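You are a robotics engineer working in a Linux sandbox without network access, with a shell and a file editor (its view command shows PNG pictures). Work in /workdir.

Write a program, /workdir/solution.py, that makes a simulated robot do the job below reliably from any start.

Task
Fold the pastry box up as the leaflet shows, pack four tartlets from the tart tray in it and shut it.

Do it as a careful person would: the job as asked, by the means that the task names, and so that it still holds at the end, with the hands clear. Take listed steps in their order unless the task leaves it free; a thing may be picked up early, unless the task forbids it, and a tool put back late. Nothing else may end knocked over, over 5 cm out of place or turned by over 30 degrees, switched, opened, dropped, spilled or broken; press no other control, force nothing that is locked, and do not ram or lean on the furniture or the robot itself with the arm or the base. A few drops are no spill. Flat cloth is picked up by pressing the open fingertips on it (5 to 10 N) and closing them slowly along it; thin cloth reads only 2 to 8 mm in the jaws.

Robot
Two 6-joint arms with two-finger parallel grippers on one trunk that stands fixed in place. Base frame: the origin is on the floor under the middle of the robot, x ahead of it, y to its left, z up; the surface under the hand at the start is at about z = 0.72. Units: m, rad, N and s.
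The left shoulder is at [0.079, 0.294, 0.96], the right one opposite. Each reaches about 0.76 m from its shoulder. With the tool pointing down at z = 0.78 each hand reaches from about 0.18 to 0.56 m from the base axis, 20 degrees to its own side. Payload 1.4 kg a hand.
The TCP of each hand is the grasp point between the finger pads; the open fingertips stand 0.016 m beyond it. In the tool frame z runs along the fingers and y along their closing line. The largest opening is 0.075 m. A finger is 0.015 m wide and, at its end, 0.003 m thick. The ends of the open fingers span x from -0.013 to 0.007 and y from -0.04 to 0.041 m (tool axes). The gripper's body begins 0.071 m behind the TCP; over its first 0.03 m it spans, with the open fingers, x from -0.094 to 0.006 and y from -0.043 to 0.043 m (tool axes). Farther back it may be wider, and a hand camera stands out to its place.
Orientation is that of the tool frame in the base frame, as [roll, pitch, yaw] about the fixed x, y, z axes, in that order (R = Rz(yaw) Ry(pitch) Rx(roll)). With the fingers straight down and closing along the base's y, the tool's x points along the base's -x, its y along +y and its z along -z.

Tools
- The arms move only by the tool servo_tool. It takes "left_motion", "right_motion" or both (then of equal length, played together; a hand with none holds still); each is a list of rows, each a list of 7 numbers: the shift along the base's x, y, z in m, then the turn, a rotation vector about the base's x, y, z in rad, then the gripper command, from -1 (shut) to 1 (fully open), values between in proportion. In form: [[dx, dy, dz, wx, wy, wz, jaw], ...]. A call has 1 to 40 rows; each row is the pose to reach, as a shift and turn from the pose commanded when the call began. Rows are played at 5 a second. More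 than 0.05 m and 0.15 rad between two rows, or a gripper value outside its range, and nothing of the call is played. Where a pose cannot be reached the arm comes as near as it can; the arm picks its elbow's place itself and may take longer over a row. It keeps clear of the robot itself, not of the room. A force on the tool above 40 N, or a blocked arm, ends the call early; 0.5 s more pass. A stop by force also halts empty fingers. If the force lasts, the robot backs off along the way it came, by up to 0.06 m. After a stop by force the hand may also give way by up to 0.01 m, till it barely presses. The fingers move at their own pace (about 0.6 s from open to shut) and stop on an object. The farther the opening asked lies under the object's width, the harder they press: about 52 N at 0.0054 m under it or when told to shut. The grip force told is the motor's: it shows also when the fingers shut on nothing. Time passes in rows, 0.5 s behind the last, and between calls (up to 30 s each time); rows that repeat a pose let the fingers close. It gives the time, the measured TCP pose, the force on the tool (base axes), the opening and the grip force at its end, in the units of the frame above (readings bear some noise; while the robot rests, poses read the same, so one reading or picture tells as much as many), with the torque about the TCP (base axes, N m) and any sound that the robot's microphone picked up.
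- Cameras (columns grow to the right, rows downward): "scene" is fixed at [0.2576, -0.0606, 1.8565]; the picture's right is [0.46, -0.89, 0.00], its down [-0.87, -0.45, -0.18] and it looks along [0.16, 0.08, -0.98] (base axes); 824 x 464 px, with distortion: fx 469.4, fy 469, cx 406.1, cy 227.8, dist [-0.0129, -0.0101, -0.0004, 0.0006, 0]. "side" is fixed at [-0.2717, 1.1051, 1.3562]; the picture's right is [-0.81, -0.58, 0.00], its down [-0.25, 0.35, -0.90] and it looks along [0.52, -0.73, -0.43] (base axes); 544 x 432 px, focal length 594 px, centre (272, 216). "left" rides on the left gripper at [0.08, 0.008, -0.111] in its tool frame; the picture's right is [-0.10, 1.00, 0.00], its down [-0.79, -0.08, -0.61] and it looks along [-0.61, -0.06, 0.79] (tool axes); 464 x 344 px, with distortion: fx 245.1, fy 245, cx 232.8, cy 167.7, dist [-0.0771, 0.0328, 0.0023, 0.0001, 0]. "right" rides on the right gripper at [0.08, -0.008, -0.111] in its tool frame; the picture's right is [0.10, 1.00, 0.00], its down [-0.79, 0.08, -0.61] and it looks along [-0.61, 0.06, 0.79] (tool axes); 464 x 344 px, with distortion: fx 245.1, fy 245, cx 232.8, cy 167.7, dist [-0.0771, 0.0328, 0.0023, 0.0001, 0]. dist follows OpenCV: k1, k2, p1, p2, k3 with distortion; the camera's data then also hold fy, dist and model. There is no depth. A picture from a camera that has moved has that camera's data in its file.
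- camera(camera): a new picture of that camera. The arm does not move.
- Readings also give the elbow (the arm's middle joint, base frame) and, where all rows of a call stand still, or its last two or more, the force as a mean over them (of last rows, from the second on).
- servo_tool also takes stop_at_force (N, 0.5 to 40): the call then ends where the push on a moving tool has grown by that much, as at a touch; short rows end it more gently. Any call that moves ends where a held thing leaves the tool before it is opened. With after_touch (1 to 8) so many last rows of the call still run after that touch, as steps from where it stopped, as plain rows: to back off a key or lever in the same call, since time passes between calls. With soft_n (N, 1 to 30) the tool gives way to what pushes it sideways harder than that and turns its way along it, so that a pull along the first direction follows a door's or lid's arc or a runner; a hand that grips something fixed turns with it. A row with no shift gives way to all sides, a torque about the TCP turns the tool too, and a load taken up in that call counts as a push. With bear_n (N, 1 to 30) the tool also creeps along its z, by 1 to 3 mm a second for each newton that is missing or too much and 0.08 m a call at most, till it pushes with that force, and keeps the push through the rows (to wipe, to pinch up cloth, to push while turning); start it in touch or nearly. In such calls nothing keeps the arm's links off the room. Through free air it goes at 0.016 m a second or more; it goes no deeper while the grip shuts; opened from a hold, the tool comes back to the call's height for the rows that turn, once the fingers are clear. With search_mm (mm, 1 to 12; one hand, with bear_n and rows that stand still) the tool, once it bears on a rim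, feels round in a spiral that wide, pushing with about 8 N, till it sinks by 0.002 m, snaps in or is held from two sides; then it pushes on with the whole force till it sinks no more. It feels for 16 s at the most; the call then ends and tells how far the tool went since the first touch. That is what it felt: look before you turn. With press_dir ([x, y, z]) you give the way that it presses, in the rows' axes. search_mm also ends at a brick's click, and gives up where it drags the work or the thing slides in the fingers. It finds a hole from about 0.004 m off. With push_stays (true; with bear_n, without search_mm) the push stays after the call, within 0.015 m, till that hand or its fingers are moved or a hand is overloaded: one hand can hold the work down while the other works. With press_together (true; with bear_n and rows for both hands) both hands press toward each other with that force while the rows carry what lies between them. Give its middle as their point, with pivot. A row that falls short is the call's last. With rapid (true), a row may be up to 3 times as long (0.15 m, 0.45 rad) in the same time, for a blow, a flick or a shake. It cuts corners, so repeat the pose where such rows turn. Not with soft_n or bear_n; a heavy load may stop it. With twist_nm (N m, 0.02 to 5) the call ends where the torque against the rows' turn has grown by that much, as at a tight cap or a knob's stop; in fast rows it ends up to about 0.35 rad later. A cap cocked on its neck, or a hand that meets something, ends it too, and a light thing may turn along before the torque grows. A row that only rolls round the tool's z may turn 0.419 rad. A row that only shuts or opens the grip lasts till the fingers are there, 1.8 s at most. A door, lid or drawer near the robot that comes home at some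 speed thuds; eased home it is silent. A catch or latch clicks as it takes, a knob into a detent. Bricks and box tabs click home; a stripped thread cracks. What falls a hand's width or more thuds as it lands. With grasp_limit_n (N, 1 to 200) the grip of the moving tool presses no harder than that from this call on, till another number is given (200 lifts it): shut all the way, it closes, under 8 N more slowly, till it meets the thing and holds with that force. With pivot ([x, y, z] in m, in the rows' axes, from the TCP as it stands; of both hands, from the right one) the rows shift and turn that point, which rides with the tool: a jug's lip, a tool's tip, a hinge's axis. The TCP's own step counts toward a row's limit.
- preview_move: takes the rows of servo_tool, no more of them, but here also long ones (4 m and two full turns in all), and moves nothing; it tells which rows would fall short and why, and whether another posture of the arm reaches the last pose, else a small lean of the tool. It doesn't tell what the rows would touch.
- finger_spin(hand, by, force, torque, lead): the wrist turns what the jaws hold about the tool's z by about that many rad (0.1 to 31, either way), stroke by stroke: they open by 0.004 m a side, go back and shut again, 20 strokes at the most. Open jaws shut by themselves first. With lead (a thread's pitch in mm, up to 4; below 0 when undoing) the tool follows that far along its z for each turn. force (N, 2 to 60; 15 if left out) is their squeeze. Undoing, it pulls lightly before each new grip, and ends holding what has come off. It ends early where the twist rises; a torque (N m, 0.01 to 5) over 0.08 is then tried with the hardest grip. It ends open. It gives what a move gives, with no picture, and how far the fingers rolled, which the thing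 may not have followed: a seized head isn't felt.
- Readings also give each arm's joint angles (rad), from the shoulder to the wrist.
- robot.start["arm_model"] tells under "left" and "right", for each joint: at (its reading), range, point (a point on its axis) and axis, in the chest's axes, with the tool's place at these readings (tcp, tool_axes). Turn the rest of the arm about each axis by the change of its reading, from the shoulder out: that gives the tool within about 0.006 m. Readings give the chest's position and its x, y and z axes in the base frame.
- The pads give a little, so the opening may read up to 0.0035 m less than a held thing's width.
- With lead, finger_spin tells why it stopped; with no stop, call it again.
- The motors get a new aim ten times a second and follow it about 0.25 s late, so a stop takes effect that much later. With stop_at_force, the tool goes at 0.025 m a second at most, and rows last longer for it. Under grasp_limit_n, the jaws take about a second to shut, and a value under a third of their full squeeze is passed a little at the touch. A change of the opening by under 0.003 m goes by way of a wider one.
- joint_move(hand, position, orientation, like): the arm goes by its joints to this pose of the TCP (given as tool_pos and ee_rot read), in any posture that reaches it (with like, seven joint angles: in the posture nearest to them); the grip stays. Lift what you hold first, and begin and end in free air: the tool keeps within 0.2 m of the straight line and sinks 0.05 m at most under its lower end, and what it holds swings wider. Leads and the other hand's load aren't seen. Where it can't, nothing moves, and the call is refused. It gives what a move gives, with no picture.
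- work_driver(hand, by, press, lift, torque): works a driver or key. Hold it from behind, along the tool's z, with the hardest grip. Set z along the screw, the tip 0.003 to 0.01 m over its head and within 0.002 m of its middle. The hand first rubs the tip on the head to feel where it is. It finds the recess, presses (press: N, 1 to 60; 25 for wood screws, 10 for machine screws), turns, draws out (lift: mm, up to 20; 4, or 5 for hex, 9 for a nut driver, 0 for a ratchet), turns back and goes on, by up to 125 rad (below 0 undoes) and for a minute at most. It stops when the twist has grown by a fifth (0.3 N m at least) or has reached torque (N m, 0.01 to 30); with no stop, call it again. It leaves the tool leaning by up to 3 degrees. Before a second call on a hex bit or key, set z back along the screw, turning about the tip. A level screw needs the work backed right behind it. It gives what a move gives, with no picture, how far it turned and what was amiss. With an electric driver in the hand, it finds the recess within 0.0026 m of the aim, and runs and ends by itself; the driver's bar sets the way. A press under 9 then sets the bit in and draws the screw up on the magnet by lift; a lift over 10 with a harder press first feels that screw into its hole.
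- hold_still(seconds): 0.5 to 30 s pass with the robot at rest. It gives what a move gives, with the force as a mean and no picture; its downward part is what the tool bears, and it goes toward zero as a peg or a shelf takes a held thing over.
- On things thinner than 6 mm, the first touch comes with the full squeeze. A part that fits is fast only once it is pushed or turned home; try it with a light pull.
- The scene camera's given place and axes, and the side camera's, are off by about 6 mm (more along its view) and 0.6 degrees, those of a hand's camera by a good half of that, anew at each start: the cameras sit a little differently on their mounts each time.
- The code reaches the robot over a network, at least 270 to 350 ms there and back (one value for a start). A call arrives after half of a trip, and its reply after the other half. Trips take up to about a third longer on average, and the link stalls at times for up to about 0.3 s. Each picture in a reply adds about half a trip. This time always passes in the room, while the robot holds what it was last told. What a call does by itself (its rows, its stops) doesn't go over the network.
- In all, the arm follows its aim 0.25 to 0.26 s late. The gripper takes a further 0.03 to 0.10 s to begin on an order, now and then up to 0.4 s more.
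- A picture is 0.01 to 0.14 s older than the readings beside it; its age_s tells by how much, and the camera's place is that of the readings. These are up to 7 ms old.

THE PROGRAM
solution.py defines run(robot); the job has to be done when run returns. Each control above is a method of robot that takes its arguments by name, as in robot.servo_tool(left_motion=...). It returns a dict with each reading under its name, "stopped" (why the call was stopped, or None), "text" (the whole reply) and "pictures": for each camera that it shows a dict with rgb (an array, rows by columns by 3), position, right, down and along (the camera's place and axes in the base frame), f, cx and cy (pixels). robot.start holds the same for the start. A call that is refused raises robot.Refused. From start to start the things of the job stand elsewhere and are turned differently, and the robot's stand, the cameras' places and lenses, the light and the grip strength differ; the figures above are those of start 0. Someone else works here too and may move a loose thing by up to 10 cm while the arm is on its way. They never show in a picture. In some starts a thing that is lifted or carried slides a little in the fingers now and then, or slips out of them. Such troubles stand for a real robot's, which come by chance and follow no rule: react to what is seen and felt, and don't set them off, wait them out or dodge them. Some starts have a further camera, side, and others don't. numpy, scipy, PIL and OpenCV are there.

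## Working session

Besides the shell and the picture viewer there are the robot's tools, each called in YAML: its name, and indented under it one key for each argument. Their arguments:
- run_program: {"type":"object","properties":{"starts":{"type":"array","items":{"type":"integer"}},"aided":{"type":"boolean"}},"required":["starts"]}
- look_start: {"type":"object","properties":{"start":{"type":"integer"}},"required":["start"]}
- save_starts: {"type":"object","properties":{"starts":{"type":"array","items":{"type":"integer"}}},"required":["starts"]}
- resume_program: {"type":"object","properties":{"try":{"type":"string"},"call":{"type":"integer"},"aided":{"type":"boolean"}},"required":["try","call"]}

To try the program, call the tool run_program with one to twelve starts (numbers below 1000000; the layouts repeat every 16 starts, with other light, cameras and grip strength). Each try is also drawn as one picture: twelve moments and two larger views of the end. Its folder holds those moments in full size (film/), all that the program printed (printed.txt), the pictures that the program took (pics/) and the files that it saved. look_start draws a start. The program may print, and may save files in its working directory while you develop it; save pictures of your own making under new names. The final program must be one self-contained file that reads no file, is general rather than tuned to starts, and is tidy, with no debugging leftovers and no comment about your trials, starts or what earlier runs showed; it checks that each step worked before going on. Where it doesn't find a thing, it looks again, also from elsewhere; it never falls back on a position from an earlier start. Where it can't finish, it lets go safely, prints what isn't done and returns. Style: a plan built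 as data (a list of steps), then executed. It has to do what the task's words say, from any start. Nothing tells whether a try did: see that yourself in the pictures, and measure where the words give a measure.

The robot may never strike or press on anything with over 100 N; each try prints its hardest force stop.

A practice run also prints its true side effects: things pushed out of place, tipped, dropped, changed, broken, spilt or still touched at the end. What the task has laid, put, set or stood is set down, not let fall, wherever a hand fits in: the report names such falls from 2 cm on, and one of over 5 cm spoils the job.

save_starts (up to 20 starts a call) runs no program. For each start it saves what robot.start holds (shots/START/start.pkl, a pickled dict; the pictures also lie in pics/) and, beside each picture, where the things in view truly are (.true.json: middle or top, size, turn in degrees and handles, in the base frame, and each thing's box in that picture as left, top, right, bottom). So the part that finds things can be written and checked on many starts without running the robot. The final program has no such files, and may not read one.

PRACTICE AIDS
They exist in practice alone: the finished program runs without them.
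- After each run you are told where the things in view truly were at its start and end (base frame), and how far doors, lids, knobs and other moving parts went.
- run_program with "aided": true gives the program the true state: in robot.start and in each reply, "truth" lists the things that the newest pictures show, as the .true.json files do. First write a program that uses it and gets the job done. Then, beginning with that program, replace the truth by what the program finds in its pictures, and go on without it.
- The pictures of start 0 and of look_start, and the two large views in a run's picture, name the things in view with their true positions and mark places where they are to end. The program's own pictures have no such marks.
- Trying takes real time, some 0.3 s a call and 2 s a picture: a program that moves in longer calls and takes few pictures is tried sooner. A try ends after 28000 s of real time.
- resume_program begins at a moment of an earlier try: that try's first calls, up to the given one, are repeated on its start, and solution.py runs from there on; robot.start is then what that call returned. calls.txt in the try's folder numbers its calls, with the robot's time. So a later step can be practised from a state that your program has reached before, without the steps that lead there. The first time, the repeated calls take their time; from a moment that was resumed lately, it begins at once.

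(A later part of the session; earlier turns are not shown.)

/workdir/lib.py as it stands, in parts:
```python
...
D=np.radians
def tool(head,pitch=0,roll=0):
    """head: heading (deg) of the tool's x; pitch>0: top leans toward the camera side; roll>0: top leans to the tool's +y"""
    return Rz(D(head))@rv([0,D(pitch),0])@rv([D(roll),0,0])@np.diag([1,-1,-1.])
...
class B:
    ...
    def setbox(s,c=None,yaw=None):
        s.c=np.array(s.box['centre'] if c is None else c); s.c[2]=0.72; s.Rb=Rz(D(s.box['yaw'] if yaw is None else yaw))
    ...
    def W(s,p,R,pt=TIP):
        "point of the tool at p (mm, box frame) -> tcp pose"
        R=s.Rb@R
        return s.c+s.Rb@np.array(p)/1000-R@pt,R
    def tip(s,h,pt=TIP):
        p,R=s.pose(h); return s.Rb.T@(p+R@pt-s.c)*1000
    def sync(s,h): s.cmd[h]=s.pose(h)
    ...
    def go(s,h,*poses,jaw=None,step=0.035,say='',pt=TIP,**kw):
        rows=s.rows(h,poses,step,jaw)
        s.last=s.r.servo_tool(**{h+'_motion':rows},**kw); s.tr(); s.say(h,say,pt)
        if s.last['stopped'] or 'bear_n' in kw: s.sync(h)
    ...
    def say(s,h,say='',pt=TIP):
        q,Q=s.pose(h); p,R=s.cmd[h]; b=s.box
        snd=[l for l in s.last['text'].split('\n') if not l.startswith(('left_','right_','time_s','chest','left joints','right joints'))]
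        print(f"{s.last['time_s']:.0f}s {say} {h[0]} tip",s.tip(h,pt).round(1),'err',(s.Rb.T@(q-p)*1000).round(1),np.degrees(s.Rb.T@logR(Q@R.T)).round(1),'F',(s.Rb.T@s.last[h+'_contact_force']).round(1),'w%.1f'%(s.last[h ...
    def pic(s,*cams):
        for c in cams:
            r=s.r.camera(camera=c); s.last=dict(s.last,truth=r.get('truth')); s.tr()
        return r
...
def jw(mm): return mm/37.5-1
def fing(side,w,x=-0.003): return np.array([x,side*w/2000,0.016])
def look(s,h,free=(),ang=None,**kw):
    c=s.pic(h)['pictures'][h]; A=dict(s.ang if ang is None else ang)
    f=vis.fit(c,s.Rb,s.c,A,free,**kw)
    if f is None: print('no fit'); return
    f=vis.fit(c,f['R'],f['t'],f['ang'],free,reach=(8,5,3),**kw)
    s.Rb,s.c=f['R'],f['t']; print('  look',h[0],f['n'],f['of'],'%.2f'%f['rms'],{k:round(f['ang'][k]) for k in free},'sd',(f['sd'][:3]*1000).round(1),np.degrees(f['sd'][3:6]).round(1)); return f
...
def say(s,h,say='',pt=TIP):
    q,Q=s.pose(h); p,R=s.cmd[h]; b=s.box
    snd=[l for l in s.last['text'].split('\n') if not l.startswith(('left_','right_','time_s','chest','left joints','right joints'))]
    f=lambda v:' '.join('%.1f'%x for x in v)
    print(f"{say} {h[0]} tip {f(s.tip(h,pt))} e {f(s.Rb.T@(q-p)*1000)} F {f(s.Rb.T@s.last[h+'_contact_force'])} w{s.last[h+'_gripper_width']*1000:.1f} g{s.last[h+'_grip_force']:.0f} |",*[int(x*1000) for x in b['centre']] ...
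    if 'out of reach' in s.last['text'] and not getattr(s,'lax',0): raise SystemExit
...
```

```bash
cd /workdir && ls && cat lib.py && cat solution.py
```

```text
__pycache__
dv.py
lib.py
mont.py
pics
runs
shots
show.py
solution.py
start0
t2.py
t_cal.py
v
vis.py
import numpy as np, time, sys
from scipy.spatial.transform import Rotation as Ro
np.set_printoptions(precision=4,suppress=True,linewidth=200)
def rv(v): return Ro.from_rotvec(v).as_matrix()
def logR(R): return Ro.from_matrix(R).as_rotvec()
def Rz(a): return rv([0,0,a])
D=np.radians
def tool(head,pitch=0,roll=0):
    """head: heading (deg) of the tool's x; pitch>0: top leans toward the camera side; roll>0: top leans to the tool's +y"""
    return Rz(D(head))@rv([0,D(pitch),0])@rv([D(roll),0,0])@np.diag([1,-1,-1.])
TIP=np.array([-0.003,0,0.016])
SH={'left side':'LS','right side':'RS','left front ear':'LFE','right front ear':'RFE','left back ear':'LBE','right back ear':'RBE','front wall':'FW','wall top':'WT','inner wall':'IW','back wall':'BW','lid':'LID','left lid wing':'LW','right lid wing':'RW'}
class B:
    def __init__(s,r):
        s.r=r; s.last=r.start; s.ang={}; s.box=None
        s.cmd={h:s.pose(h) for h in('left','right')}
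        s.jaw={h:(-1 if s.last[h+'_gripper_width']<0.003 else min(1,s.last[h+'_gripper_width']/0.0375-1)) for h in('left','right')}
        s.tr(); s.setbox()
    def tr(s):
        s.now={}
        for t in s.last.get('truth',[]) or []:
            if t['name']=='pastry box': s.box=t
            elif 'now' in t and 'pastry' in t['name']: k=t['name'][11:]; s.now[SH.get(k,k)]=t['now']
        s.ang.update(s.now)
    def setbox(s,c=None,yaw=None):
        s.c=np.array(s.box['centre'] if c is None else c); s.c[2]=0.72; s.Rb=Rz(D(s.box['yaw'] if yaw is None else yaw))
    def pose(s,h): return np.array(s.last[h+'_tool_pos']),Ro.from_euler('xyz',s.last[h+'_ee_rot']).as_matrix()
    def W(s,p,R,pt=TIP):
        "point of the tool at p (mm, box frame) -> tcp pose"
        R=s.Rb@R
        return s.c+s.Rb@np.array(p)/1000-R@pt,R
    def tip(s,h,pt=TIP):
        p,R=s.pose(h); return s.Rb.T@(p+R@pt-s.c)*1000
    def sync(s,h): s.cmd[h]=s.pose(h)
    def rows(s,h,poses,step,jaw):
        p0,R0=s.cmd[h]; pa,Ra,ja=p0,R0,s.jaw[h]; rows=[]
        for P in poses:
            p,R=P[:2]
            if not ok(h,p,R): print('!! reach',h,ik(h,p,R))
            j=P[2] if len(P)>2 else (ja if jaw is None else jaw)
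            if len(P)<3: ja=j
            w=logR(R@Ra.T); n=int(max(np.linalg.norm(p-pa)/step,np.linalg.norm(w)/0.13))+1
            for k in range(1,n+1):
                rows.append([float(x) for x in list(pa+(p-pa)*k/n-p0)+list(logR(rv(w*k/n)@Ra@R0.T))+[ja+(j-ja)*k/n]])
            pa,Ra,ja=p,R,j
        s.cmd[h]=(pa,Ra); s.jaw[h]=ja
        return rows
    def go(s,h,*poses,jaw=None,step=0.035,say='',pt=TIP,**kw):
        rows=s.rows(h,poses,step,jaw)
        s.last=s.r.servo_tool(**{h+'_motion':rows},**kw); s.tr(); s.say(h,say,pt)
        if s.last['stopped'] or 'bear_n' in kw: s.sync(h)
    def both(s,L,R,step=0.035,say='',jaw=None,**kw):
        a=s.rows('left',L,step,jaw); b=s.rows('right',R,step,jaw); n=max(len(a),len(b))
        a+=[a[-1]]*(n-len(a)); b+=[b[-1]]*(n-len(b))
        s.last=s.r.servo_tool(left_motion=a,right_motion=b,**kw); s.tr(); s.say('left',say); s.say('right',say)
    def say(s,h,say='',pt=TIP):
        q,Q=s.pose(h); p,R=s.cmd[h]; b=s.box
        snd=[l for l in s.last['text'].split('\n') if not l.startswith(('left_','right_','time_s','chest','left joints','right joints'))]
        print(f"{s.last['time_s']:.0f}s {say} {h[0]} tip",s.tip(h,pt).round(1),'err',(s.Rb.T@(q-p)*1000).round(1),np.degrees(s.Rb.T@logR(Q@R.T)).round(1),'F',(s.Rb.T@s.last[h+'_contact_force']).round(1),'w%.1f'%(s.last[h+'_gripper_width']*1000),'| box',(s.Rb.T@(b['centre']-s.c)*1000).round(0),b['yaw'],b['tilt'],' '.join(f'{k}{v:.0f}' for k,v in s.now.items() if abs(v)>0.9),s.last['stopped'] or '',' '.join(snd)[:200])
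    def pic(s,*cams):
        for c in cams:
            r=s.r.camera(camera=c); s.last=dict(s.last,truth=r.get('truth')); s.tr()
        return r
SIDE={'left':1,'right':-1}
LO=np.array([-2.583,-1.536,0.035,-1.536,0.035,-2.059]); HI=np.array([3.019,2.059,3.054,1.536,3.107,2.059])
def ik(h,p,R):
    "returns joints (own sign convention: azimuth, q2,q4,q5,q6,q7), stretch (m)"
    w=p-R@[0.044,0,0.1663]-[0.06,0.3*SIDE[h],0.96]
    az=np.arctan2(w[1],w[0]); Q=Rz(-az)@R; z=Q[:,2]
    out=np.arctan2(z[0],-z[2]); side=np.arcsin(z[1])
    r=np.hypot(w[0],w[1])-0.02-0.074*np.sin(out); v=w[2]+0.074*np.cos(out)
    d=np.hypot(r,v); a,b=0.264,0.2522
    bend=np.arccos(np.clip((d*d-a*a-b*b)/(2*a*b),-1,1))
    q2=np.arctan2(r,v)-np.arctan2(b*np.sin(bend),a+b*np.cos(bend)); q4=bend+0.2402
    q5=np.pi-q2-q4-out
    M=(rv([0,-out,0])@rv([side,0,0])@np.diag([-1,1,-1.])).T@Q
    return np.array([az,q2,q4,q5,np.pi/2+side,np.arctan2(M[1,0],M[0,0])]),d
def ok(h,p,R):
    q,d=ik(h,p,R); return d<0.508 and (q>LO+0.03).all() and (q<HI-0.03).all()
import vis
def jw(mm): return mm/37.5-1
def fing(side,w,x=-0.003): return np.array([x,side*w/2000,0.016])
def look(s,h,free=(),ang=None,**kw):
    c=s.pic(h)['pictures'][h]; A=dict(s.ang if ang is None else ang)
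    f=vis.fit(c,s.Rb,s.c,A,free,**kw)
    if f is None: print('no fit'); return
    f=vis.fit(c,f['R'],f['t'],f['ang'],free,reach=(8,5,3),**kw)
    s.Rb,s.c=f['R'],f['t']; print('  look',h[0],f['n'],f['of'],'%.2f'%f['rms'],{k:round(f['ang'][k]) for k in free},'sd',(f['sd'][:3]*1000).round(1),np.degrees(f['sd'][3:6]).round(1)); return f
B.look=look
def say(s,h,say='',pt=TIP):
    q,Q=s.pose(h); p,R=s.cmd[h]; b=s.box
    snd=[l for l in s.last['text'].split('\n') if not l.startswith(('left_','right_','time_s','chest','left joints','right joints'))]
    f=lambda v:' '.join('%.1f'%x for x in v)
    print(f"{say} {h[0]} tip {f(s.tip(h,pt))} e {f(s.Rb.T@(q-p)*1000)} F {f(s.Rb.T@s.last[h+'_contact_force'])} w{s.last[h+'_gripper_width']*1000:.1f} g{s.last[h+'_grip_force']:.0f} |",*[int(x*1000) for x in b['centre']],int(b['yaw']),int(b['tilt']),' '.join(f'{k}{v:.0f}' for k,v in s.now.items() if abs(v)>0.9),s.last['stopped'] or '',' '.join(snd)[:200])
    if 'out of reach' in s.last['text'] and not getattr(s,'lax',0): raise SystemExit
B.say=say
import sys; sys.path.insert(0,'/workdir')
from lib import *
def run(robot):
    b=B(robot); W=b.W; h='left'
    RR=tool(-110,15)
    b.go('left',W([-100,200,150],tool(140)))
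    b.go('right',W([-10,-60,40],RR),jaw=1)
    b.look('right')
    b.go('right',W([-10,-60,-10],RR),step=0.01)
    b.go('right',W([-65,-60,-10],RR),step=0.004)
    b.go('right',W([-45,-60,-20],RR),step=0.004)
    b.pic('right'); b.setbox()
    R=tool(100,0,-30); F=fing(-1,75); y=75
    b.go(h,W([-135,y,40],R,F),jaw=1,pt=F,step=0.02)
    b.look(h)
    b.go(h,W([-132,y,-12],R,F),pt=F,step=0.01)
    for x,z in((-113,-12),(-108,-8),(-106,-3),(-104,3),(-100,9),(-95,15),(-130,15),(-90,18),(-130,18),(-85,20),(-80,20),(-130,20),(-72,20),(-130,20)):
        b.go(h,W([x,y,z],R,F),pt=F,step=0.005,say=f'{x},{z}')
        if x in(-100,-90,-62): b.pic(h)
    b.pic('side')
    robot.hold_still(seconds=10); b.pic(h); b.say(h)
```

```bash
cd /workdir && cat vis.py && cat show.py && cat dv.py
```

```text
import numpy as np, cv2
from scipy.spatial.transform import Rotation as Ro
def rv(v): return Ro.from_rotvec(v).as_matrix()
def mirror(P): return [(-x,y) for x,y in P][::-1]
def sym(P): return P+mirror(P)
SIDEP=[(81.5,-83),(118.5,-83),(118.5,83),(81.5,83)]
FE=[(84.5,-83),(84.5,-130),(106,-130),(117.5,-110),(117.5,-83)]
BE=[(84.5,83),(117.5,83),(117.5,107),(106,127),(84.5,127)]
WING=[(76.5,128),(88,135),(105,160),(105,268),(76.5,279)]
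PANELS={ # name: parent, point of the hinge, axis, outline (mm)
 'base':(None,None,None,sym([(81.5,-86.5),(81.5,86.5)])),
 'RS':('base',(81.5,0),(0,-1),SIDEP),'LS':('base',(-81.5,0),(0,1),mirror(SIDEP)),
 'RFE':('RS',(0,-83),(-1,0),FE),'LFE':('LS',(0,-83),(-1,0),mirror(FE)),
 'RBE':('RS',(0,83),(1,0),BE),'LBE':('LS',(0,83),(1,0),mirror(BE)),
 'FW':('base',(0,-86.5),(-1,0),sym([(82,-123.5),(82,-86.5)])),
 'WT':('FW',(0,-123.5),(-1,0),sym([(78,-130.5),(78,-123.5)])),
 'IW':('WT',(0,-130.5),(-1,0),sym([(77,-166),(78,-130.5)])),
 'BW':('base',(0,86.5),(1,0),sym([(81,86.5),(81,123.5)])),
 'LID':('BW',(0,123.5),(1,0),sym([(76.5,123.5),(76.5,286)])),
 'RW':('LID',(76.5,0),(0,-1),WING),'LW':('LID',(-76.5,0),(0,1),mirror(WING)),
 'TUCK':('LID',(0,286),(1,0),sym([(72,286),(60,315)])),
}
HALF=0.0015
NAMES=list(PANELS)
def frames(ang):
    F={'base':(np.eye(3),np.zeros(3))}
    for n,(par,pt,ax,_) in PANELS.items():
        if par is None: continue
        R=rv(np.radians(ang.get(n,0))*np.array([*ax,0.])); o=np.array([pt[0]/1e3,pt[1]/1e3,HALF]); Rp,tp=F[par]
        F[n]=(Rp@R,Rp@(o-R@o)+tp)
    return F
def project(c,P):
    Q=(np.asarray(P)-c['position'])@np.array([c['right'],c['down'],c['along']]).T
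    z=np.maximum(Q[...,2],1e-3); x=Q[...,0]/z; y=Q[...,1]/z
    k1,k2,p1,p2,k3=c.get('dist',np.zeros(5)); r=np.minimum(x*x+y*y,2.0); g=1+k1*r+k2*r*r+k3*r**3
    return np.stack([c['f']*(x*g+2*p1*x*y+p2*(r+2*x*x))+c['cx'],c.get('fy',c['f'])*(y*g+p1*(r+2*y*y)+2*p2*x*y)+c['cy']],-1)
def _samples():
    S=[]
    for k,n in enumerate(NAMES):
        P=np.array(PANELS[n][3])/1e3
        for a,b in zip(P,np.roll(P,-1,0)):
            L=np.linalg.norm(b-a); t=(b-a)/L; m=max(1,int(L/0.004))
            for u in (np.arange(m)+.5)/m: S.append([k,*(a+(b-a)*u),*t])
    return np.array(S)
SAMP=_samples(); SK=SAMP[:,0].astype(int)
POLY=[np.array(PANELS[n][3])/1e3 for n in NAMES]
def hits(F,eye,d):
    "nearest distance along rays d at which a panel is met, and which"
    best=np.full(len(d),np.inf); who=np.full(len(d),-1)
    for k,n in enumerate(NAMES):
        R,t=F[n]; e=(eye-t)@R; v=d@R; P=POLY[k]; E=np.roll(P,-1,0)-P
        for z in (0,2*HALF):
            s=(z-e[2])/np.where(np.abs(v[:,2])<1e-9,1e-9,v[:,2]); q=e[:2]+s[:,None]*v[:,:2]
            ins=((q[:,None,1]-P[:,1])*E[:,0]-(q[:,None,0]-P[:,0])*E[:,1]>=0).all(1)&(s>0)&(s<best)
            best[ins]=s[ins]; who[ins]=k
    return best,who
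def place(F,k,P):
    R=np.array([F[n][0] for n in NAMES])[k]; t=np.array([F[n][1] for n in NAMES])[k]
    return np.einsum('nij,nj->ni',R,P)+t
def contour(c,Rb,tb,ang):
    "points of the outline against the background: panel, point in it, pixel, outward normal in the picture"
    F=frames(ang); eye=(c['position']-tb)@Rb
    e=np.array([(eye-F[n][1])@F[n][0] for n in NAMES])[SK]
    T=np.c_[SAMP[:,3:5],np.zeros(len(SK))]; N=np.c_[T[:,1],-T[:,0],T[:,2]]
    P=np.c_[SAMP[:,1:3],np.zeros(len(SK))]
    facing=((e-P)*N).sum(1)>0; P[:,2]=np.where(facing==(e[:,2]>HALF),0,2*HALF)
    X=place(F,SK,P); tan=place(F,SK,P+T)-X; out=place(F,SK,P+N)-X
    d=X-eye; dist=np.linalg.norm(d,axis=1); d/=dist[:,None]
    side=np.cross(d,tan); side/=np.linalg.norm(side,axis=1)[:,None]+1e-9; side*=np.sign((side*out).sum(1))[:,None]
    uv=project(c,X@Rb.T+tb); t2=project(c,(X+1e-4*tan)@Rb.T+tb)-uv; n=np.c_[t2[:,1],-t2[:,0]]; n/=np.linalg.norm(n,axis=1)[:,None]+1e-12
    n*=np.sign(((project(c,(X+1e-4*side)@Rb.T+tb)-uv)*n).sum(1))[:,None]
    h,w=c['rgb'].shape[:2]
    keep=(uv>3).all(1)&(uv<[w-4,h-4]).all(1)&((X@Rb.T+tb-c['position'])@c['along']>0.02)
    i=np.flatnonzero(keep)
    free=np.isinf(hits(F,eye,d[i]+side[i]*1.5/c['f'])[0])&np.isinf(hits(F,eye,d[i]+side[i]*4/c['f'])[0])
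    i=i[free]
    return SK[i],P[i],uv[i],n[i]
GRID=np.array([(k,*(0.25*np.mean(P,0)+0.75*((1-u)*p+u*q)*v+0.75*(1-v)*np.mean(P,0))) for k,P in enumerate(POLY) for p,q in zip(P,np.roll(P,-1,0)) for u in (0,.25,.5,.75) for v in ((.3,.55,.8,1) if NAMES[k] in('base','LID') else (1,))])
def cardness(c,R,t,ang):
    "+1 on card, -1 on the background, 0 where the dark hands hide it"
    im=cv2.GaussianBlur(c['rgb'].astype(np.float32),(0,0),0.7); L=np.log(im+4)
    a=L[...,0]-L[...,1]; b=L[...,1]-L[...,2]; h,w=a.shape
    uv=project(c,place(frames(ang),GRID[:,0].astype(int),np.c_[GRID[:,1:],0*GRID[:,0]])@R.T+t).round().astype(int)
    u,v=uv[(uv>=0).all(1)&(uv<[w,h]).all(1)].T
    seed=(a[v,u]+b[v,u]>0.25)&(a[v,u]>0.04)&(im[v,u,0]>25); u,v=u[seed],v[seed]
    if len(u)<5: return np.zeros((h,w),np.float32)
    a0,b0,v0=np.median(a[v,u]),np.median(b[v,u]),np.median(im[v,u,1])
    s=np.minimum((a-a0+0.09)/0.05,(a+b-a0-b0+0.24)/0.12); s=np.minimum(s,(a0+0.25-a)/0.07)
    s=np.clip(s,-1,1); c['col']=(a0,b0,v0)
    dark=np.clip((0.72*v0-im[...,1])/(0.12*v0),0,1)
    return np.where(s<0,s*(1-dark),s).astype(np.float32)
def sample(im,uv): return cv2.remap(im,uv[...,0].astype(np.float32),uv[...,1].astype(np.float32),cv2.INTER_LINEAR,borderValue=0)
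def fit(c,Rb,tb,ang={},free=(),reach=(30,20,12,8,5,3),sp=0.02,sr=0.08,sa=20):
    C=cardness(c,Rb,tb,ang)
    ang=dict(ang); a0=np.array([ang.get(n,0) for n in free],float); R0,t0=Rb,tb; x=np.zeros(6+len(free)); piv=c['position']+0.15*c['along']
    sig=np.r_[[sp]*3,[sr]*3,[sa]*len(free)]
    def state(x):
        Q=rv(x[3:6]); return Q@R0,Q@(t0-piv)+piv+x[:3],{**ang,**dict(zip(free,a0+x[6:]))}
    for r in reach:
        k,P,uv,n=contour(c,*state(x))
        if len(k)<10: return None
        W=4; s=np.arange(-r-W,r+W+.1,0.5); prof=sample(C,uv[:,None]+s[None,:,None]*n[:,None])
        cs=np.c_[np.zeros(len(k)),np.cumsum(prof,1)]; m=2*W; j=np.arange(m,len(s)-m)
        inn=(cs[:,j]-cs[:,j-m])/m; out=(cs[:,j+m+1]-cs[:,j+1])/m
        sc=inn-out-0.3*(s[j]/r)**2; bi=sc.argmax(1); rows=np.arange(len(k))
        good=(inn[rows,bi]>0.3)&(out[rows,bi]<-0.3); tgt=uv+s[j][bi][:,None]*n
        seen=np.abs(prof).mean(1)>0.6; total=seen.sum()
        k,P,n,tgt=k[good],P[good],n[good],tgt[good]
        if len(k)<10: return None
        def res(x):
            R,t,a=state(x); return ((project(c,place(frames(a),k,P)@R.T+t)-tgt)*n).sum(1)
        for it in range(3):
            e=res(x); J=np.stack([(res(x+np.eye(len(x))[i]*sig[i]*1e-3)-e)/1e-3 for i in range(len(x))],1)
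            w=1/(1+(e/(0.3*r))**2)**2/max(1.5,0.3*r)**2
            H=J.T@(J*w[:,None])+np.eye(len(x)); x=x-sig*np.linalg.solve(H,J.T@(w*e)+x/sig)
    e=res(x); R,t,a=state(x)
    return dict(R=R,t=t,ang=a,n=int((abs(e)<1.5).sum()),of=int(total),rms=float(np.sqrt(np.mean(np.minimum(e**2,4)))),sd=sig*np.sqrt(np.diag(np.linalg.inv(H))),k=k,P=P,e=e,nrm=n,tgt=tgt)
def draw(c,R,t,ang,sc=2):
    im=c['rgb'][:,:,::-1]; im=(255*np.clip(im/np.percentile(im,99.5),0,1)**0.75).astype(np.uint8); im=cv2.resize(im,None,fx=sc,fy=sc,interpolation=cv2.INTER_CUBIC)
    F=frames(ang); uv=project(c,place(F,SK,np.c_[SAMP[:,1:3],np.full(len(SK),HALF)])@R.T+t)
    for p in uv:
        if abs(p).max()<2000: cv2.circle(im,tuple(((p+.5)*sc-.5).round().astype(int)),0,(255,0,0),-1)
    for p in contour(c,R,t,ang)[2]: cv2.circle(im,tuple(((p+.5)*sc-.5).round().astype(int)),1,(0,0,255),-1)
    return im
import cv2,numpy as np,sys,glob,os
# show.py run pattern cols scale [x0 y0 x1 y1]
run=sys.argv[1]; run=sorted(glob.glob('/workdir/runs/*'))[-1] if run=='-' else glob.glob(f'/workdir/runs/{int(run):03d}_*')[0]
fs=[]
for pat in sys.argv[2].split(','): fs+=sorted(glob.glob(f'{run}/pics/*{pat}*.png'))
if os.environ.get('N'): fs=eval('fs['+os.environ['N']+']')
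cols=int(sys.argv[3]); sc=float(sys.argv[4]); crop=[int(a) for a in sys.argv[5:9]]
ims=[]
for f in fs:
    i=cv2.imread(f)
    if crop: i=i[crop[1]:crop[3],crop[0]:crop[2]]
    i=cv2.resize(i,None,fx=sc,fy=sc,interpolation=cv2.INTER_CUBIC if sc>1 else cv2.INTER_AREA)
    i=(255*np.clip(i/np.percentile(i,99.5),0,1)**0.75).astype(np.uint8)
    cv2.putText(i,os.path.basename(f)[:-4],(3,14),0,0.45,(0,255,255),1); ims.append(i)
h=max(i.shape[0] for i in ims); w=max(i.shape[1] for i in ims)
M=np.zeros(((len(ims)+cols-1)//cols*h,min(cols,len(ims))*w,3),np.uint8)
for k,i in enumerate(ims): M[k//cols*h:k//cols*h+i.shape[0],k%cols*w:k%cols*w+i.shape[1]]=i
cv2.imwrite('/workdir/v/a.png',M); print(len(ims),M.shape)
import json,cv2,numpy as np,pickle
def load(f):
    c=json.load(open(f+'.json')); c={k:(np.array(v) if isinstance(v,list) else v) for k,v in c.items()}
    c['rgb']=cv2.imread(f+'.png')[:,:,::-1].copy(); return c
def proj(c,P):
    Q=(np.asarray(P)-c['position'])@np.array([c['right'],c['down'],c['along']]).T
    x=Q[...,0]/Q[...,2]; y=Q[...,1]/Q[...,2]
    k1,k2,p1,p2,k3=c.get('dist',np.zeros(5)); r=x*x+y*y; g=1+k1*r+k2*r*r+k3*r**3
    return np.stack([c['f']*(x*g+2*p1*x*y+p2*(r+2*x*x))+c['cx'],c.get('fy',c['f'])*(y*g+p1*(r+2*y*y)+2*p2*x*y)+c['cy']],-1)
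def Rz(a): return np.array([[np.cos(a),-np.sin(a),0],[np.sin(a),np.cos(a),0],[0,0,1]])
def truebox(s):
    d=json.load(open(f'/workdir/shots/{s%16}/pics/000_scene.true.json')); b=d['things'][0]
    return np.array(b['centre']),np.radians(b['yaw'])
```

View /workdir/start0/pics/000_side.png

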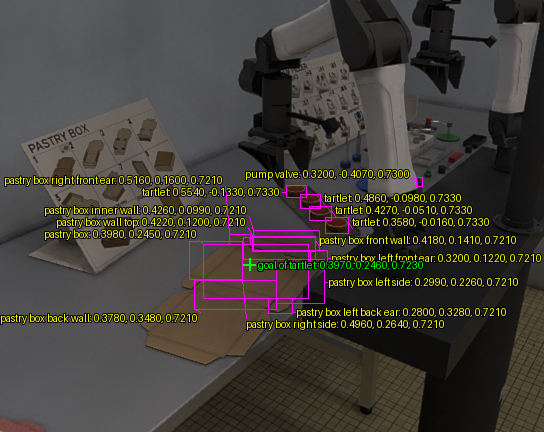

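View /workdir/start0/pics/000_scene.png

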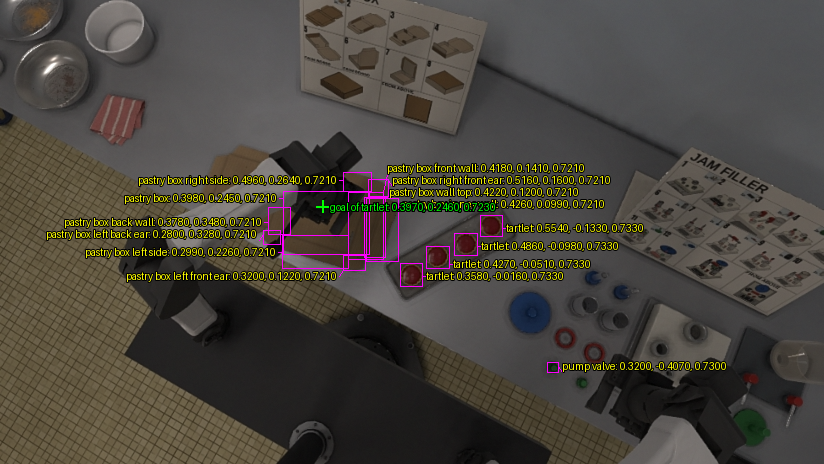

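```bash
cd /workdir && cat > solution.py <<'E'
import sys; sys.path.insert(0,'/workdir')
from lib import *
def run(robot):
    b=B(robot); W=b.W
    RR=tool(-130,10)
    b.go('left',W([-100,250,170],tool(140)))
    b.go('right',W([0,40,50],RR),jaw=-1)
    b.look('right')
    b.go('right',W([0,40,8],RR),step=0.01)
    b.go('right',W([0,40,8],RR),W([0,40,8],RR),W([0,40,8],RR),W([0,40,8],RR),W([0,40,8],RR),W([0,40,8],RR),W([0,40,8],RR),W([0,40,8],RR),bear_n=2,say='bear')
    for k in range(3):
        p,R=b.cmd['right']
        b.go('right',(p+[-0.02,0,0],R),step=0.004,bear_n=2,say='drag')
        b.pic('right'); b.say('right')
    p,R=b.cmd['right']
    b.go('right',(p+[0,0,0.08],R),say='up')
    b.pic('right','side'); b.say('right')
E
```

```text
(no output)
```

run_program:
  starts: [9]
  aided: true

```text
start 9: the program ran to its end; ended at 20 s after 14 calls; force stops 0; side effects: none; picture: runs/013_start9/film.png
truly, at the start (base frame, m): pastry box middle [0.423, 0.003, 0.721], turned 8.0 degrees; tartlet middle [0.617, -0.223, 0.733], turned 126.0 degrees; pastry box inside top [0.423, 0.005, 0.723], turned 8.0 degrees; tartlet middle [0.541, -0.232, 0.733], turned 149.0 degrees; tartlet middle [0.689, -0.198, 0.733], turned 103.0 degrees; tartlet middle [0.468, -0.257, 0.733], turned 172.0 degrees; pastry box left front ear middle [0.338, -0.115, 0.721], turned to 0.0 degrees (shut 90.0, open 0.0); pastry box left side middle [0.324, -0.01, 0.721], turned to 0.0 degrees (shut 90.0, open 0.0); pastry box left back ear middle [0.31, 0.094, 0.721], turned to 0.0 degrees (shut 90.0, open 0.0); pastry box inner wall middle [0.443, -0.144, 0.721], turned to 0.0 degrees (shut 90.0, open 0.0); pastry box wall top middle [0.44, -0.123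, 0.721], turned to 0.0 degrees (shut 90.0, open 0.0); pastry box front wall middle [0.437, -0.101, 0.721], turned to -0.0 degrees (shut 90.0, open 0.0); pastry box back wall middle [0.409, 0.108, 0.721], turned to -0.0 degrees (shut 90.0, open 0.0); pastry box left lid wing middle [0.305, 0.197, 0.721], turned to 0.0 degrees (shut 90.0, open 0.0); pastry box lid middle [0.395, 0.207, 0.721], turned to 0.0 degrees (shut 90.0, open 0.0); tart tray middle [0.579, -0.227, 0.724], turned 103.0 degrees
truly, at the end (base frame, m): pastry box middle [0.395, 0.011, 0.722], turned 7.0 degrees; tartlet middle [0.617, -0.223, 0.733], turned 126.0 degrees; pastry box inside top [0.395, 0.013, 0.723], turned 7.0 degrees; tartlet middle [0.541, -0.232, 0.733], turned 149.0 degrees; tartlet middle [0.689, -0.198, 0.733], turned 103.0 degrees; tartlet middle [0.468, -0.257, 0.733], turned 172.0 degrees; pastry box back wall middle [0.381, 0.116, 0.721], turned to 0.0 degrees (shut 90.0, open 0.0); pastry box left side middle [0.296, -0.002, 0.722], turned to 0.1 degrees (shut 90.0, open 0.0); pastry box left back ear middle [0.283, 0.102, 0.722], turned to 0.1 degrees (shut 90.0, open 0.0); pastry box right side middle [0.494, 0.024, 0.722], turned to 0.0 degrees (shut 90.0, open 0.0); pastry box front wall middle [0.409, -0.093, 0.722], turned to -0.0 degrees (shut 90.0, open 0.0); pastry box right back ear middle [0.48, 0.128, 0.722], turned to 0.1 degrees (shut 90.0, open 0.0); pastry box left front ear middle [0.31, -0.107, 0.722], turned to -0.0 degrees (shut 90.0, open 0.0); pastry box wall top middle [0.412, -0.115, 0.722], turned to -0.0 degrees (shut 90.0, open 0.0); pastry box left lid wing middle [0.278, 0.206, 0.721], turned to 0.0 degrees (shut 90.0, open 0.0); pastry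 box lid middle [0.368, 0.215, 0.721], turned to -0.0 degrees (shut 90.0, open 0.0)
truly, parts that move: pastry box left front ear turns from 90 (shut) to 0 (open) degrees: 0 at the start, 0 to 0 on the way, -0 at the end; pastry box left side turns from 90 (shut) to 0 (open) degrees: 0 at the start, 0 to 0.1 on the way, 0.1 at the end; pastry box left back ear turns from 90 (shut) to 0 (open) degrees: 0 at the start, 0 to 0.1 on the way, 0.1 at the end; pastry box inner wall turns from 90 (shut) to 0 (open) degrees: 0 at the start, 0 to 0 on the way, 0 at the end; pastry box wall top turns from 90 (shut) to 0 (open) degrees: 0 at the start, 0 to 0 on the way, -0 at the end; pastry box front wall turns from 90 (shut) to 0 (open) degrees: -0 at the start, -0 to -0 on the way, -0 at the end; pastry box back wall turns from 90 (shut) to 0 (open) degrees: -0 at the start, -0 to -0 on the way, 0 at the end; pastry box left lid wing turns from 90 (shut) to 0 (open) degrees: 0 at the start, 0 to 0 on the way, 0 at the end
 l tip -100.1 250.1 169.9 e -0.0 -0.0 -0.1 F 2.6 -2.6 0.4 w74.9 g0 | 423 3 721 8 0   
 r tip 1.5 39.1 52.2 e 1.4 -1.0 2.2 F -5.0 -3.1 0.8 w0.0 g43 | 423 3 721 8 0   
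  look r 141 149 0.34 {} sd [1.1 1.4 0.4] [0.1 0.5 0.1]
 r tip 1.6 38.8 11.6 e 1.6 -1.2 3.6 F -0.6 0.4 1.1 w0.0 g44 | 423 3 721 8 0   
bear r tip 2.4 40.1 8.4 e 2.3 0.1 0.4 F -1.6 -0.8 2.9 w0.0 g43 | 423 4 721 8 0   
drag r tip 1.0 41.6 8.7 e 17.7 -0.6 0.0 F 3.6 -0.2 4.5 w0.0 g44 | 423 4 721 8 0   
 r tip 1.0 41.6 8.7 e 0.0 0.0 0.0 F 3.6 -0.2 4.5 w0.0 g44 | 423 4 721 8 0   
drag r tip -13.8 48.5 8.6 e 4.8 4.8 -0.3 F 3.5 0.9 4.0 w0.0 g43 | 411 9 721 8 0   
 r tip -13.8 48.5 8.6 e 0.0 0.0 0.0 F 3.5 0.9 4.0 w0.0 g43 | 411 9 721 8 0   
drag r tip -30.7 53.0 8.8 e 2.8 2.3 0.1 F 2.3 0.5 4.0 w0.0 g43 | 396 11 721 7 0   
 r tip -30.7 53.0 8.8 e 0.0 0.0 0.0 F 2.3 0.5 4.0 w0.0 g43 | 396 11 721 7 0   
up r tip -55.2 46.3 69.0 e -23.7 -8.8 -19.2 F -0.9 -0.7 -1.6 w0.0 g43 | 395 11 722 7 0   
 r tip -55.2 46.3 69.0 e -23.7 -8.8 -19.2 F -0.9 -0.7 -1.6 w0.0 g43 | 395 11 722 7 0
```

```bash
cd /workdir && ls runs/013_start9/pics && cat runs/013_start9/calls.txt && N=-2: python3 show.py - right,side 2 1.3
```

```text
000_left.json
000_left.png
000_right.json
000_right.png
000_scene.json
000_scene.png
000_side.json
000_side.png
003_right.json
003_right.png
009_right.json
009_right.png
011_right.json
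011_right.png
014_right.json
014_right.png
016_right.json
016_right.png
017_side.json
017_side.png
1 2.1 s servo_tool
2 5.0 s servo_tool
3 5.3 s camera
4 7.4 s servo_tool
5 9.9 s servo_tool
6 11.9 s servo_tool
7 12.3 s camera
8 14.5 s servo_tool
9 14.9 s camera
10 17.1 s servo_tool
11 17.4 s camera
12 19.0 s servo_tool
13 19.3 s camera
14 19.8 s camera
2 (562, 1414, 3)
```

View /workdir/v/a.png

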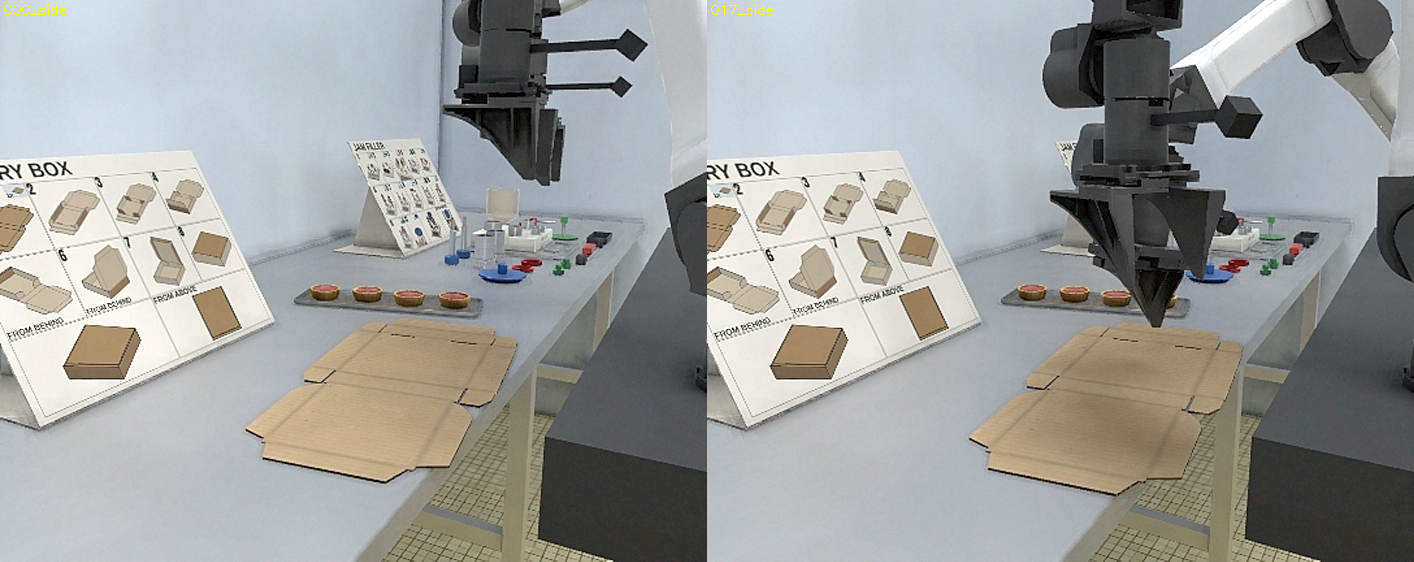

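```bash
cd /workdir && cat > solution.py <<'E'
import sys; sys.path.insert(0,'/workdir')
from lib import *
def run(robot):
    b=B(robot); W=b.W
    robot.servo_tool(right_motion=[[-0.015,0,0,0,0,0,-1],[-0.03,0,0,0,0,0,-1]])
    b.last=robot.servo_tool(right_motion=[[0,0,0.02,0,0,0,-1],[0,0,0.04,0,0,0,-1],[0.01,0,0.06,0,0,0,-1]]); b.sync('right')
    b.pic('right'); b.setbox(); b.say('right')
    b.go('right',W([50,-250,170],tool(-130)))
    h='left'; F=fing(1,40); y=50
    R=tool(95,0,-45)
    b.go(h,W([-130,y,50],R,F),jaw=jw(50),pt=F)
    b.look(h)
    b.go(h,W([-125,y,15],R,F),W([-95,y,15],R,F),pt=F,step=0.01)
    b.pic(h,'side')
    b.go(h,W([-95,y,15],R,F),jaw=-1,say='shut')
    b.pic(h,'side')
    def at(a,r=15):
        return W([-81.5-r*np.cos(D(a)),y,1.5+r*np.sin(D(a))],tool(95,0,a-90))
    for a in (45,60,90,110,130):
        b.go(h,at(a),jaw=-1,step=0.01,say=f'{a}'); b.pic(h); b.say(h)
        b.go(h,at(a),jaw=jw(50),say=f'open'); b.pic(h); b.say(h)
    b.pic('side')
E
```

```text
(no output)
```

resume_program:
  try: "013_start9"
  call: 11
  aided: true

```text
start 9: the program ran to its end; ended at 25 s after 5 calls; force stops 0; side effects: none; picture: runs/014_start9/film.png
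truly, at the start (base frame, m): pastry box middle [0.423, 0.003, 0.721], turned 8.0 degrees; tartlet middle [0.617, -0.223, 0.733], turned 126.0 degrees; pastry box inside top [0.423, 0.005, 0.723], turned 8.0 degrees; tartlet middle [0.541, -0.232, 0.733], turned 149.0 degrees; tartlet middle [0.689, -0.198, 0.733], turned 103.0 degrees; tartlet middle [0.468, -0.257, 0.733], turned 172.0 degrees; pastry box left front ear middle [0.338, -0.115, 0.721], turned to 0.0 degrees (shut 90.0, open 0.0); pastry box left side middle [0.324, -0.01, 0.721], turned to 0.0 degrees (shut 90.0, open 0.0); pastry box left back ear middle [0.31, 0.094, 0.721], turned to 0.0 degrees (shut 90.0, open 0.0); pastry box inner wall middle [0.443, -0.144, 0.721], turned to 0.0 degrees (shut 90.0, open 0.0); pastry box wall top middle [0.44, -0.123, 0.721], turned to 0.0 degrees (shut 90.0, open 0.0); pastry box front wall middle [0.437, -0.101, 0.721], turned to -0.0 degrees (shut 90.0, open 0.0); pastry box back wall middle [0.409, 0.108, 0.721], turned to -0.0 degrees (shut 90.0, open 0.0); pastry box left lid wing middle [0.305, 0.197, 0.721], turned to 0.0 degrees (shut 90.0, open 0.0); pastry box lid middle [0.395, 0.207, 0.721], turned to 0.0 degrees (shut 90.0, open 0.0); tart tray middle [0.579, -0.227, 0.724], turned 103.0 degrees
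truly, at the end (base frame, m): pastry box middle [0.372, 0.014, 0.721], turned 6.0 degrees; tartlet middle [0.617, -0.223, 0.733], turned 126.0 degrees; pastry box inside top [0.372, 0.016, 0.723], turned 6.0 degrees; tartlet middle [0.541, -0.232, 0.733], turned 149.0 degrees; tartlet middle [0.689, -0.198, 0.733], turned 103.0 degrees; tartlet middle [0.468, -0.257, 0.733], turned 172.0 degrees; pastry box left back ear middle [0.262, 0.107, 0.722], turned to 0.1 degrees (shut 90.0, open 0.0); pastry box left lid wing middle [0.259, 0.211, 0.722], turned to 0.0 degrees (shut 90.0, open 0.0); pastry box back wall middle [0.361, 0.119, 0.722], turned to 0.0 degrees (shut 90.0, open 0.0); pastry box left side middle [0.273, 0.003, 0.722], turned to 0.1 degrees (shut 90.0, open 0.0); pastry box lid middle [0.35, 0.218, 0.722], turned to -0.0 degrees (shut 90.0, open 0.0); pastry box inner wall middle [0.389, -0.134, 0.722], turned to -0.0 degrees (shut 90.0, open 0.0); tart tray middle [0.579, -0.227, 0.724], turned 103.0 degrees; pastry box lid flap middle [0.34, 0.313, 0.721], turned to 0.0 degrees (shut 90.0, open 0.0); pastry box wall top middle [0.386, -0.112, 0.722], turned to 0.0 degrees (shut 90.0, open 0.0); pastry box right back ear middle [0.46, 0.129, 0.722], turned to 0.1 degrees (shut 90.0, open 0.0)
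truly, parts that move: pastry box left front ear turns from 90 (shut) to 0 (open) degrees: 0 at the start, 0 to 0 on the way, -0 at the end; pastry box left side turns from 90 (shut) to 0 (open) degrees: 0 at the start, 0 to 0.1 on the way, 0.1 at the end; pastry box left back ear turns from 90 (shut) to 0 (open) degrees: 0 at the start, 0 to 0.1 on the way, 0.1 at the end; pastry box inner wall turns from 90 (shut) to 0 (open) degrees: 0 at the start, 0 to 0 on the way, -0 at the end; pastry box wall top turns from 90 (shut) to 0 (open) degrees: 0 at the start, 0 to 0 on the way, 0 at the end; pastry box front wall turns from 90 (shut) to 0 (open) degrees: -0 at the start, -0 to -0 on the way, 0 at the end; pastry box back wall turns from 90 (shut) to 0 (open) degrees: -0 at the start, -0 to -0 on the way, 0 at the end; pastry box left lid wing turns from 90 (shut) to 0 (open) degrees: 0 at the start, 0 to 0 on the way, 0 at the end
 r tip -31.2 45.7 45.8 e 0.0 0.0 0.0 F 0.0 -0.5 0.0 w0.3 g44 | 372 14 721 6 0   
 r tip 52.3 -247.5 174.5 e 2.3 2.3 4.5 F -4.8 -0.9 -1.4 w0.3 g43 | 372 14 721 6 0   
 l tip -94.5 128.7 98.7 e 36.7 71.1 56.4 F 0.4 -0.0 0.1 w49.8 g0 | 372 14 721 6 0   left hand out of reach, approached as far as the arm can: row 6 (row 6: the arm would meet the robot's body; short by 0.016 m and 0.07 rad)
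```

```bash
cd /workdir && sed -i "s/'right lid wing':'RW'}/'right lid wing':'RW','lid flap':'TUCK'}/" lib.py && cat > solution.py <<'E'
import sys; sys.path.insert(0,'/workdir')
from lib import *
def run(robot):
    b=B(robot); W=b.W; h='left'
    y=0
    R=tool(90,0,-2.5); I=fing(1,64)
    b.go(h,W([-62,y,45],R,I),jaw=jw(64),pt=I)
    b.look(h)
    b.go(h,W([-62,y,15],R,I),pt=I,step=0.01)
    b.look(h)
    b.go(h,W([-62,y,-22],R,I),pt=I,step=0.006,say='press')
    b.pic(h)
    b.go(h,b.cmd[h],jaw=-1,grasp_limit_n=9,pt=I,say='shut')
    b.pic(h)
    for a in (0,3,6,10,15,20,30):
        w=b.last[h+'_gripper_width']*1000; I=fing(1,w)
        if a==0: x=b.tip(h,I)[0]
        b.go(h,W([x,y,-22],tool(90,0,a),I),pt=I,step=0.006,say=f'roll {a}')
        b.pic(h); b.say(h,pt=I)
        if b.last[h+'_gripper_width']<0.01: break
    b.go(h,b.cmd[h],jaw=jw(64),pt=I,say='open')
    b.go(h,W([-62,y,60],R,I),pt=I)
    b.pic(h,'side'); b.say(h)
E
```

```text
(no output)
```

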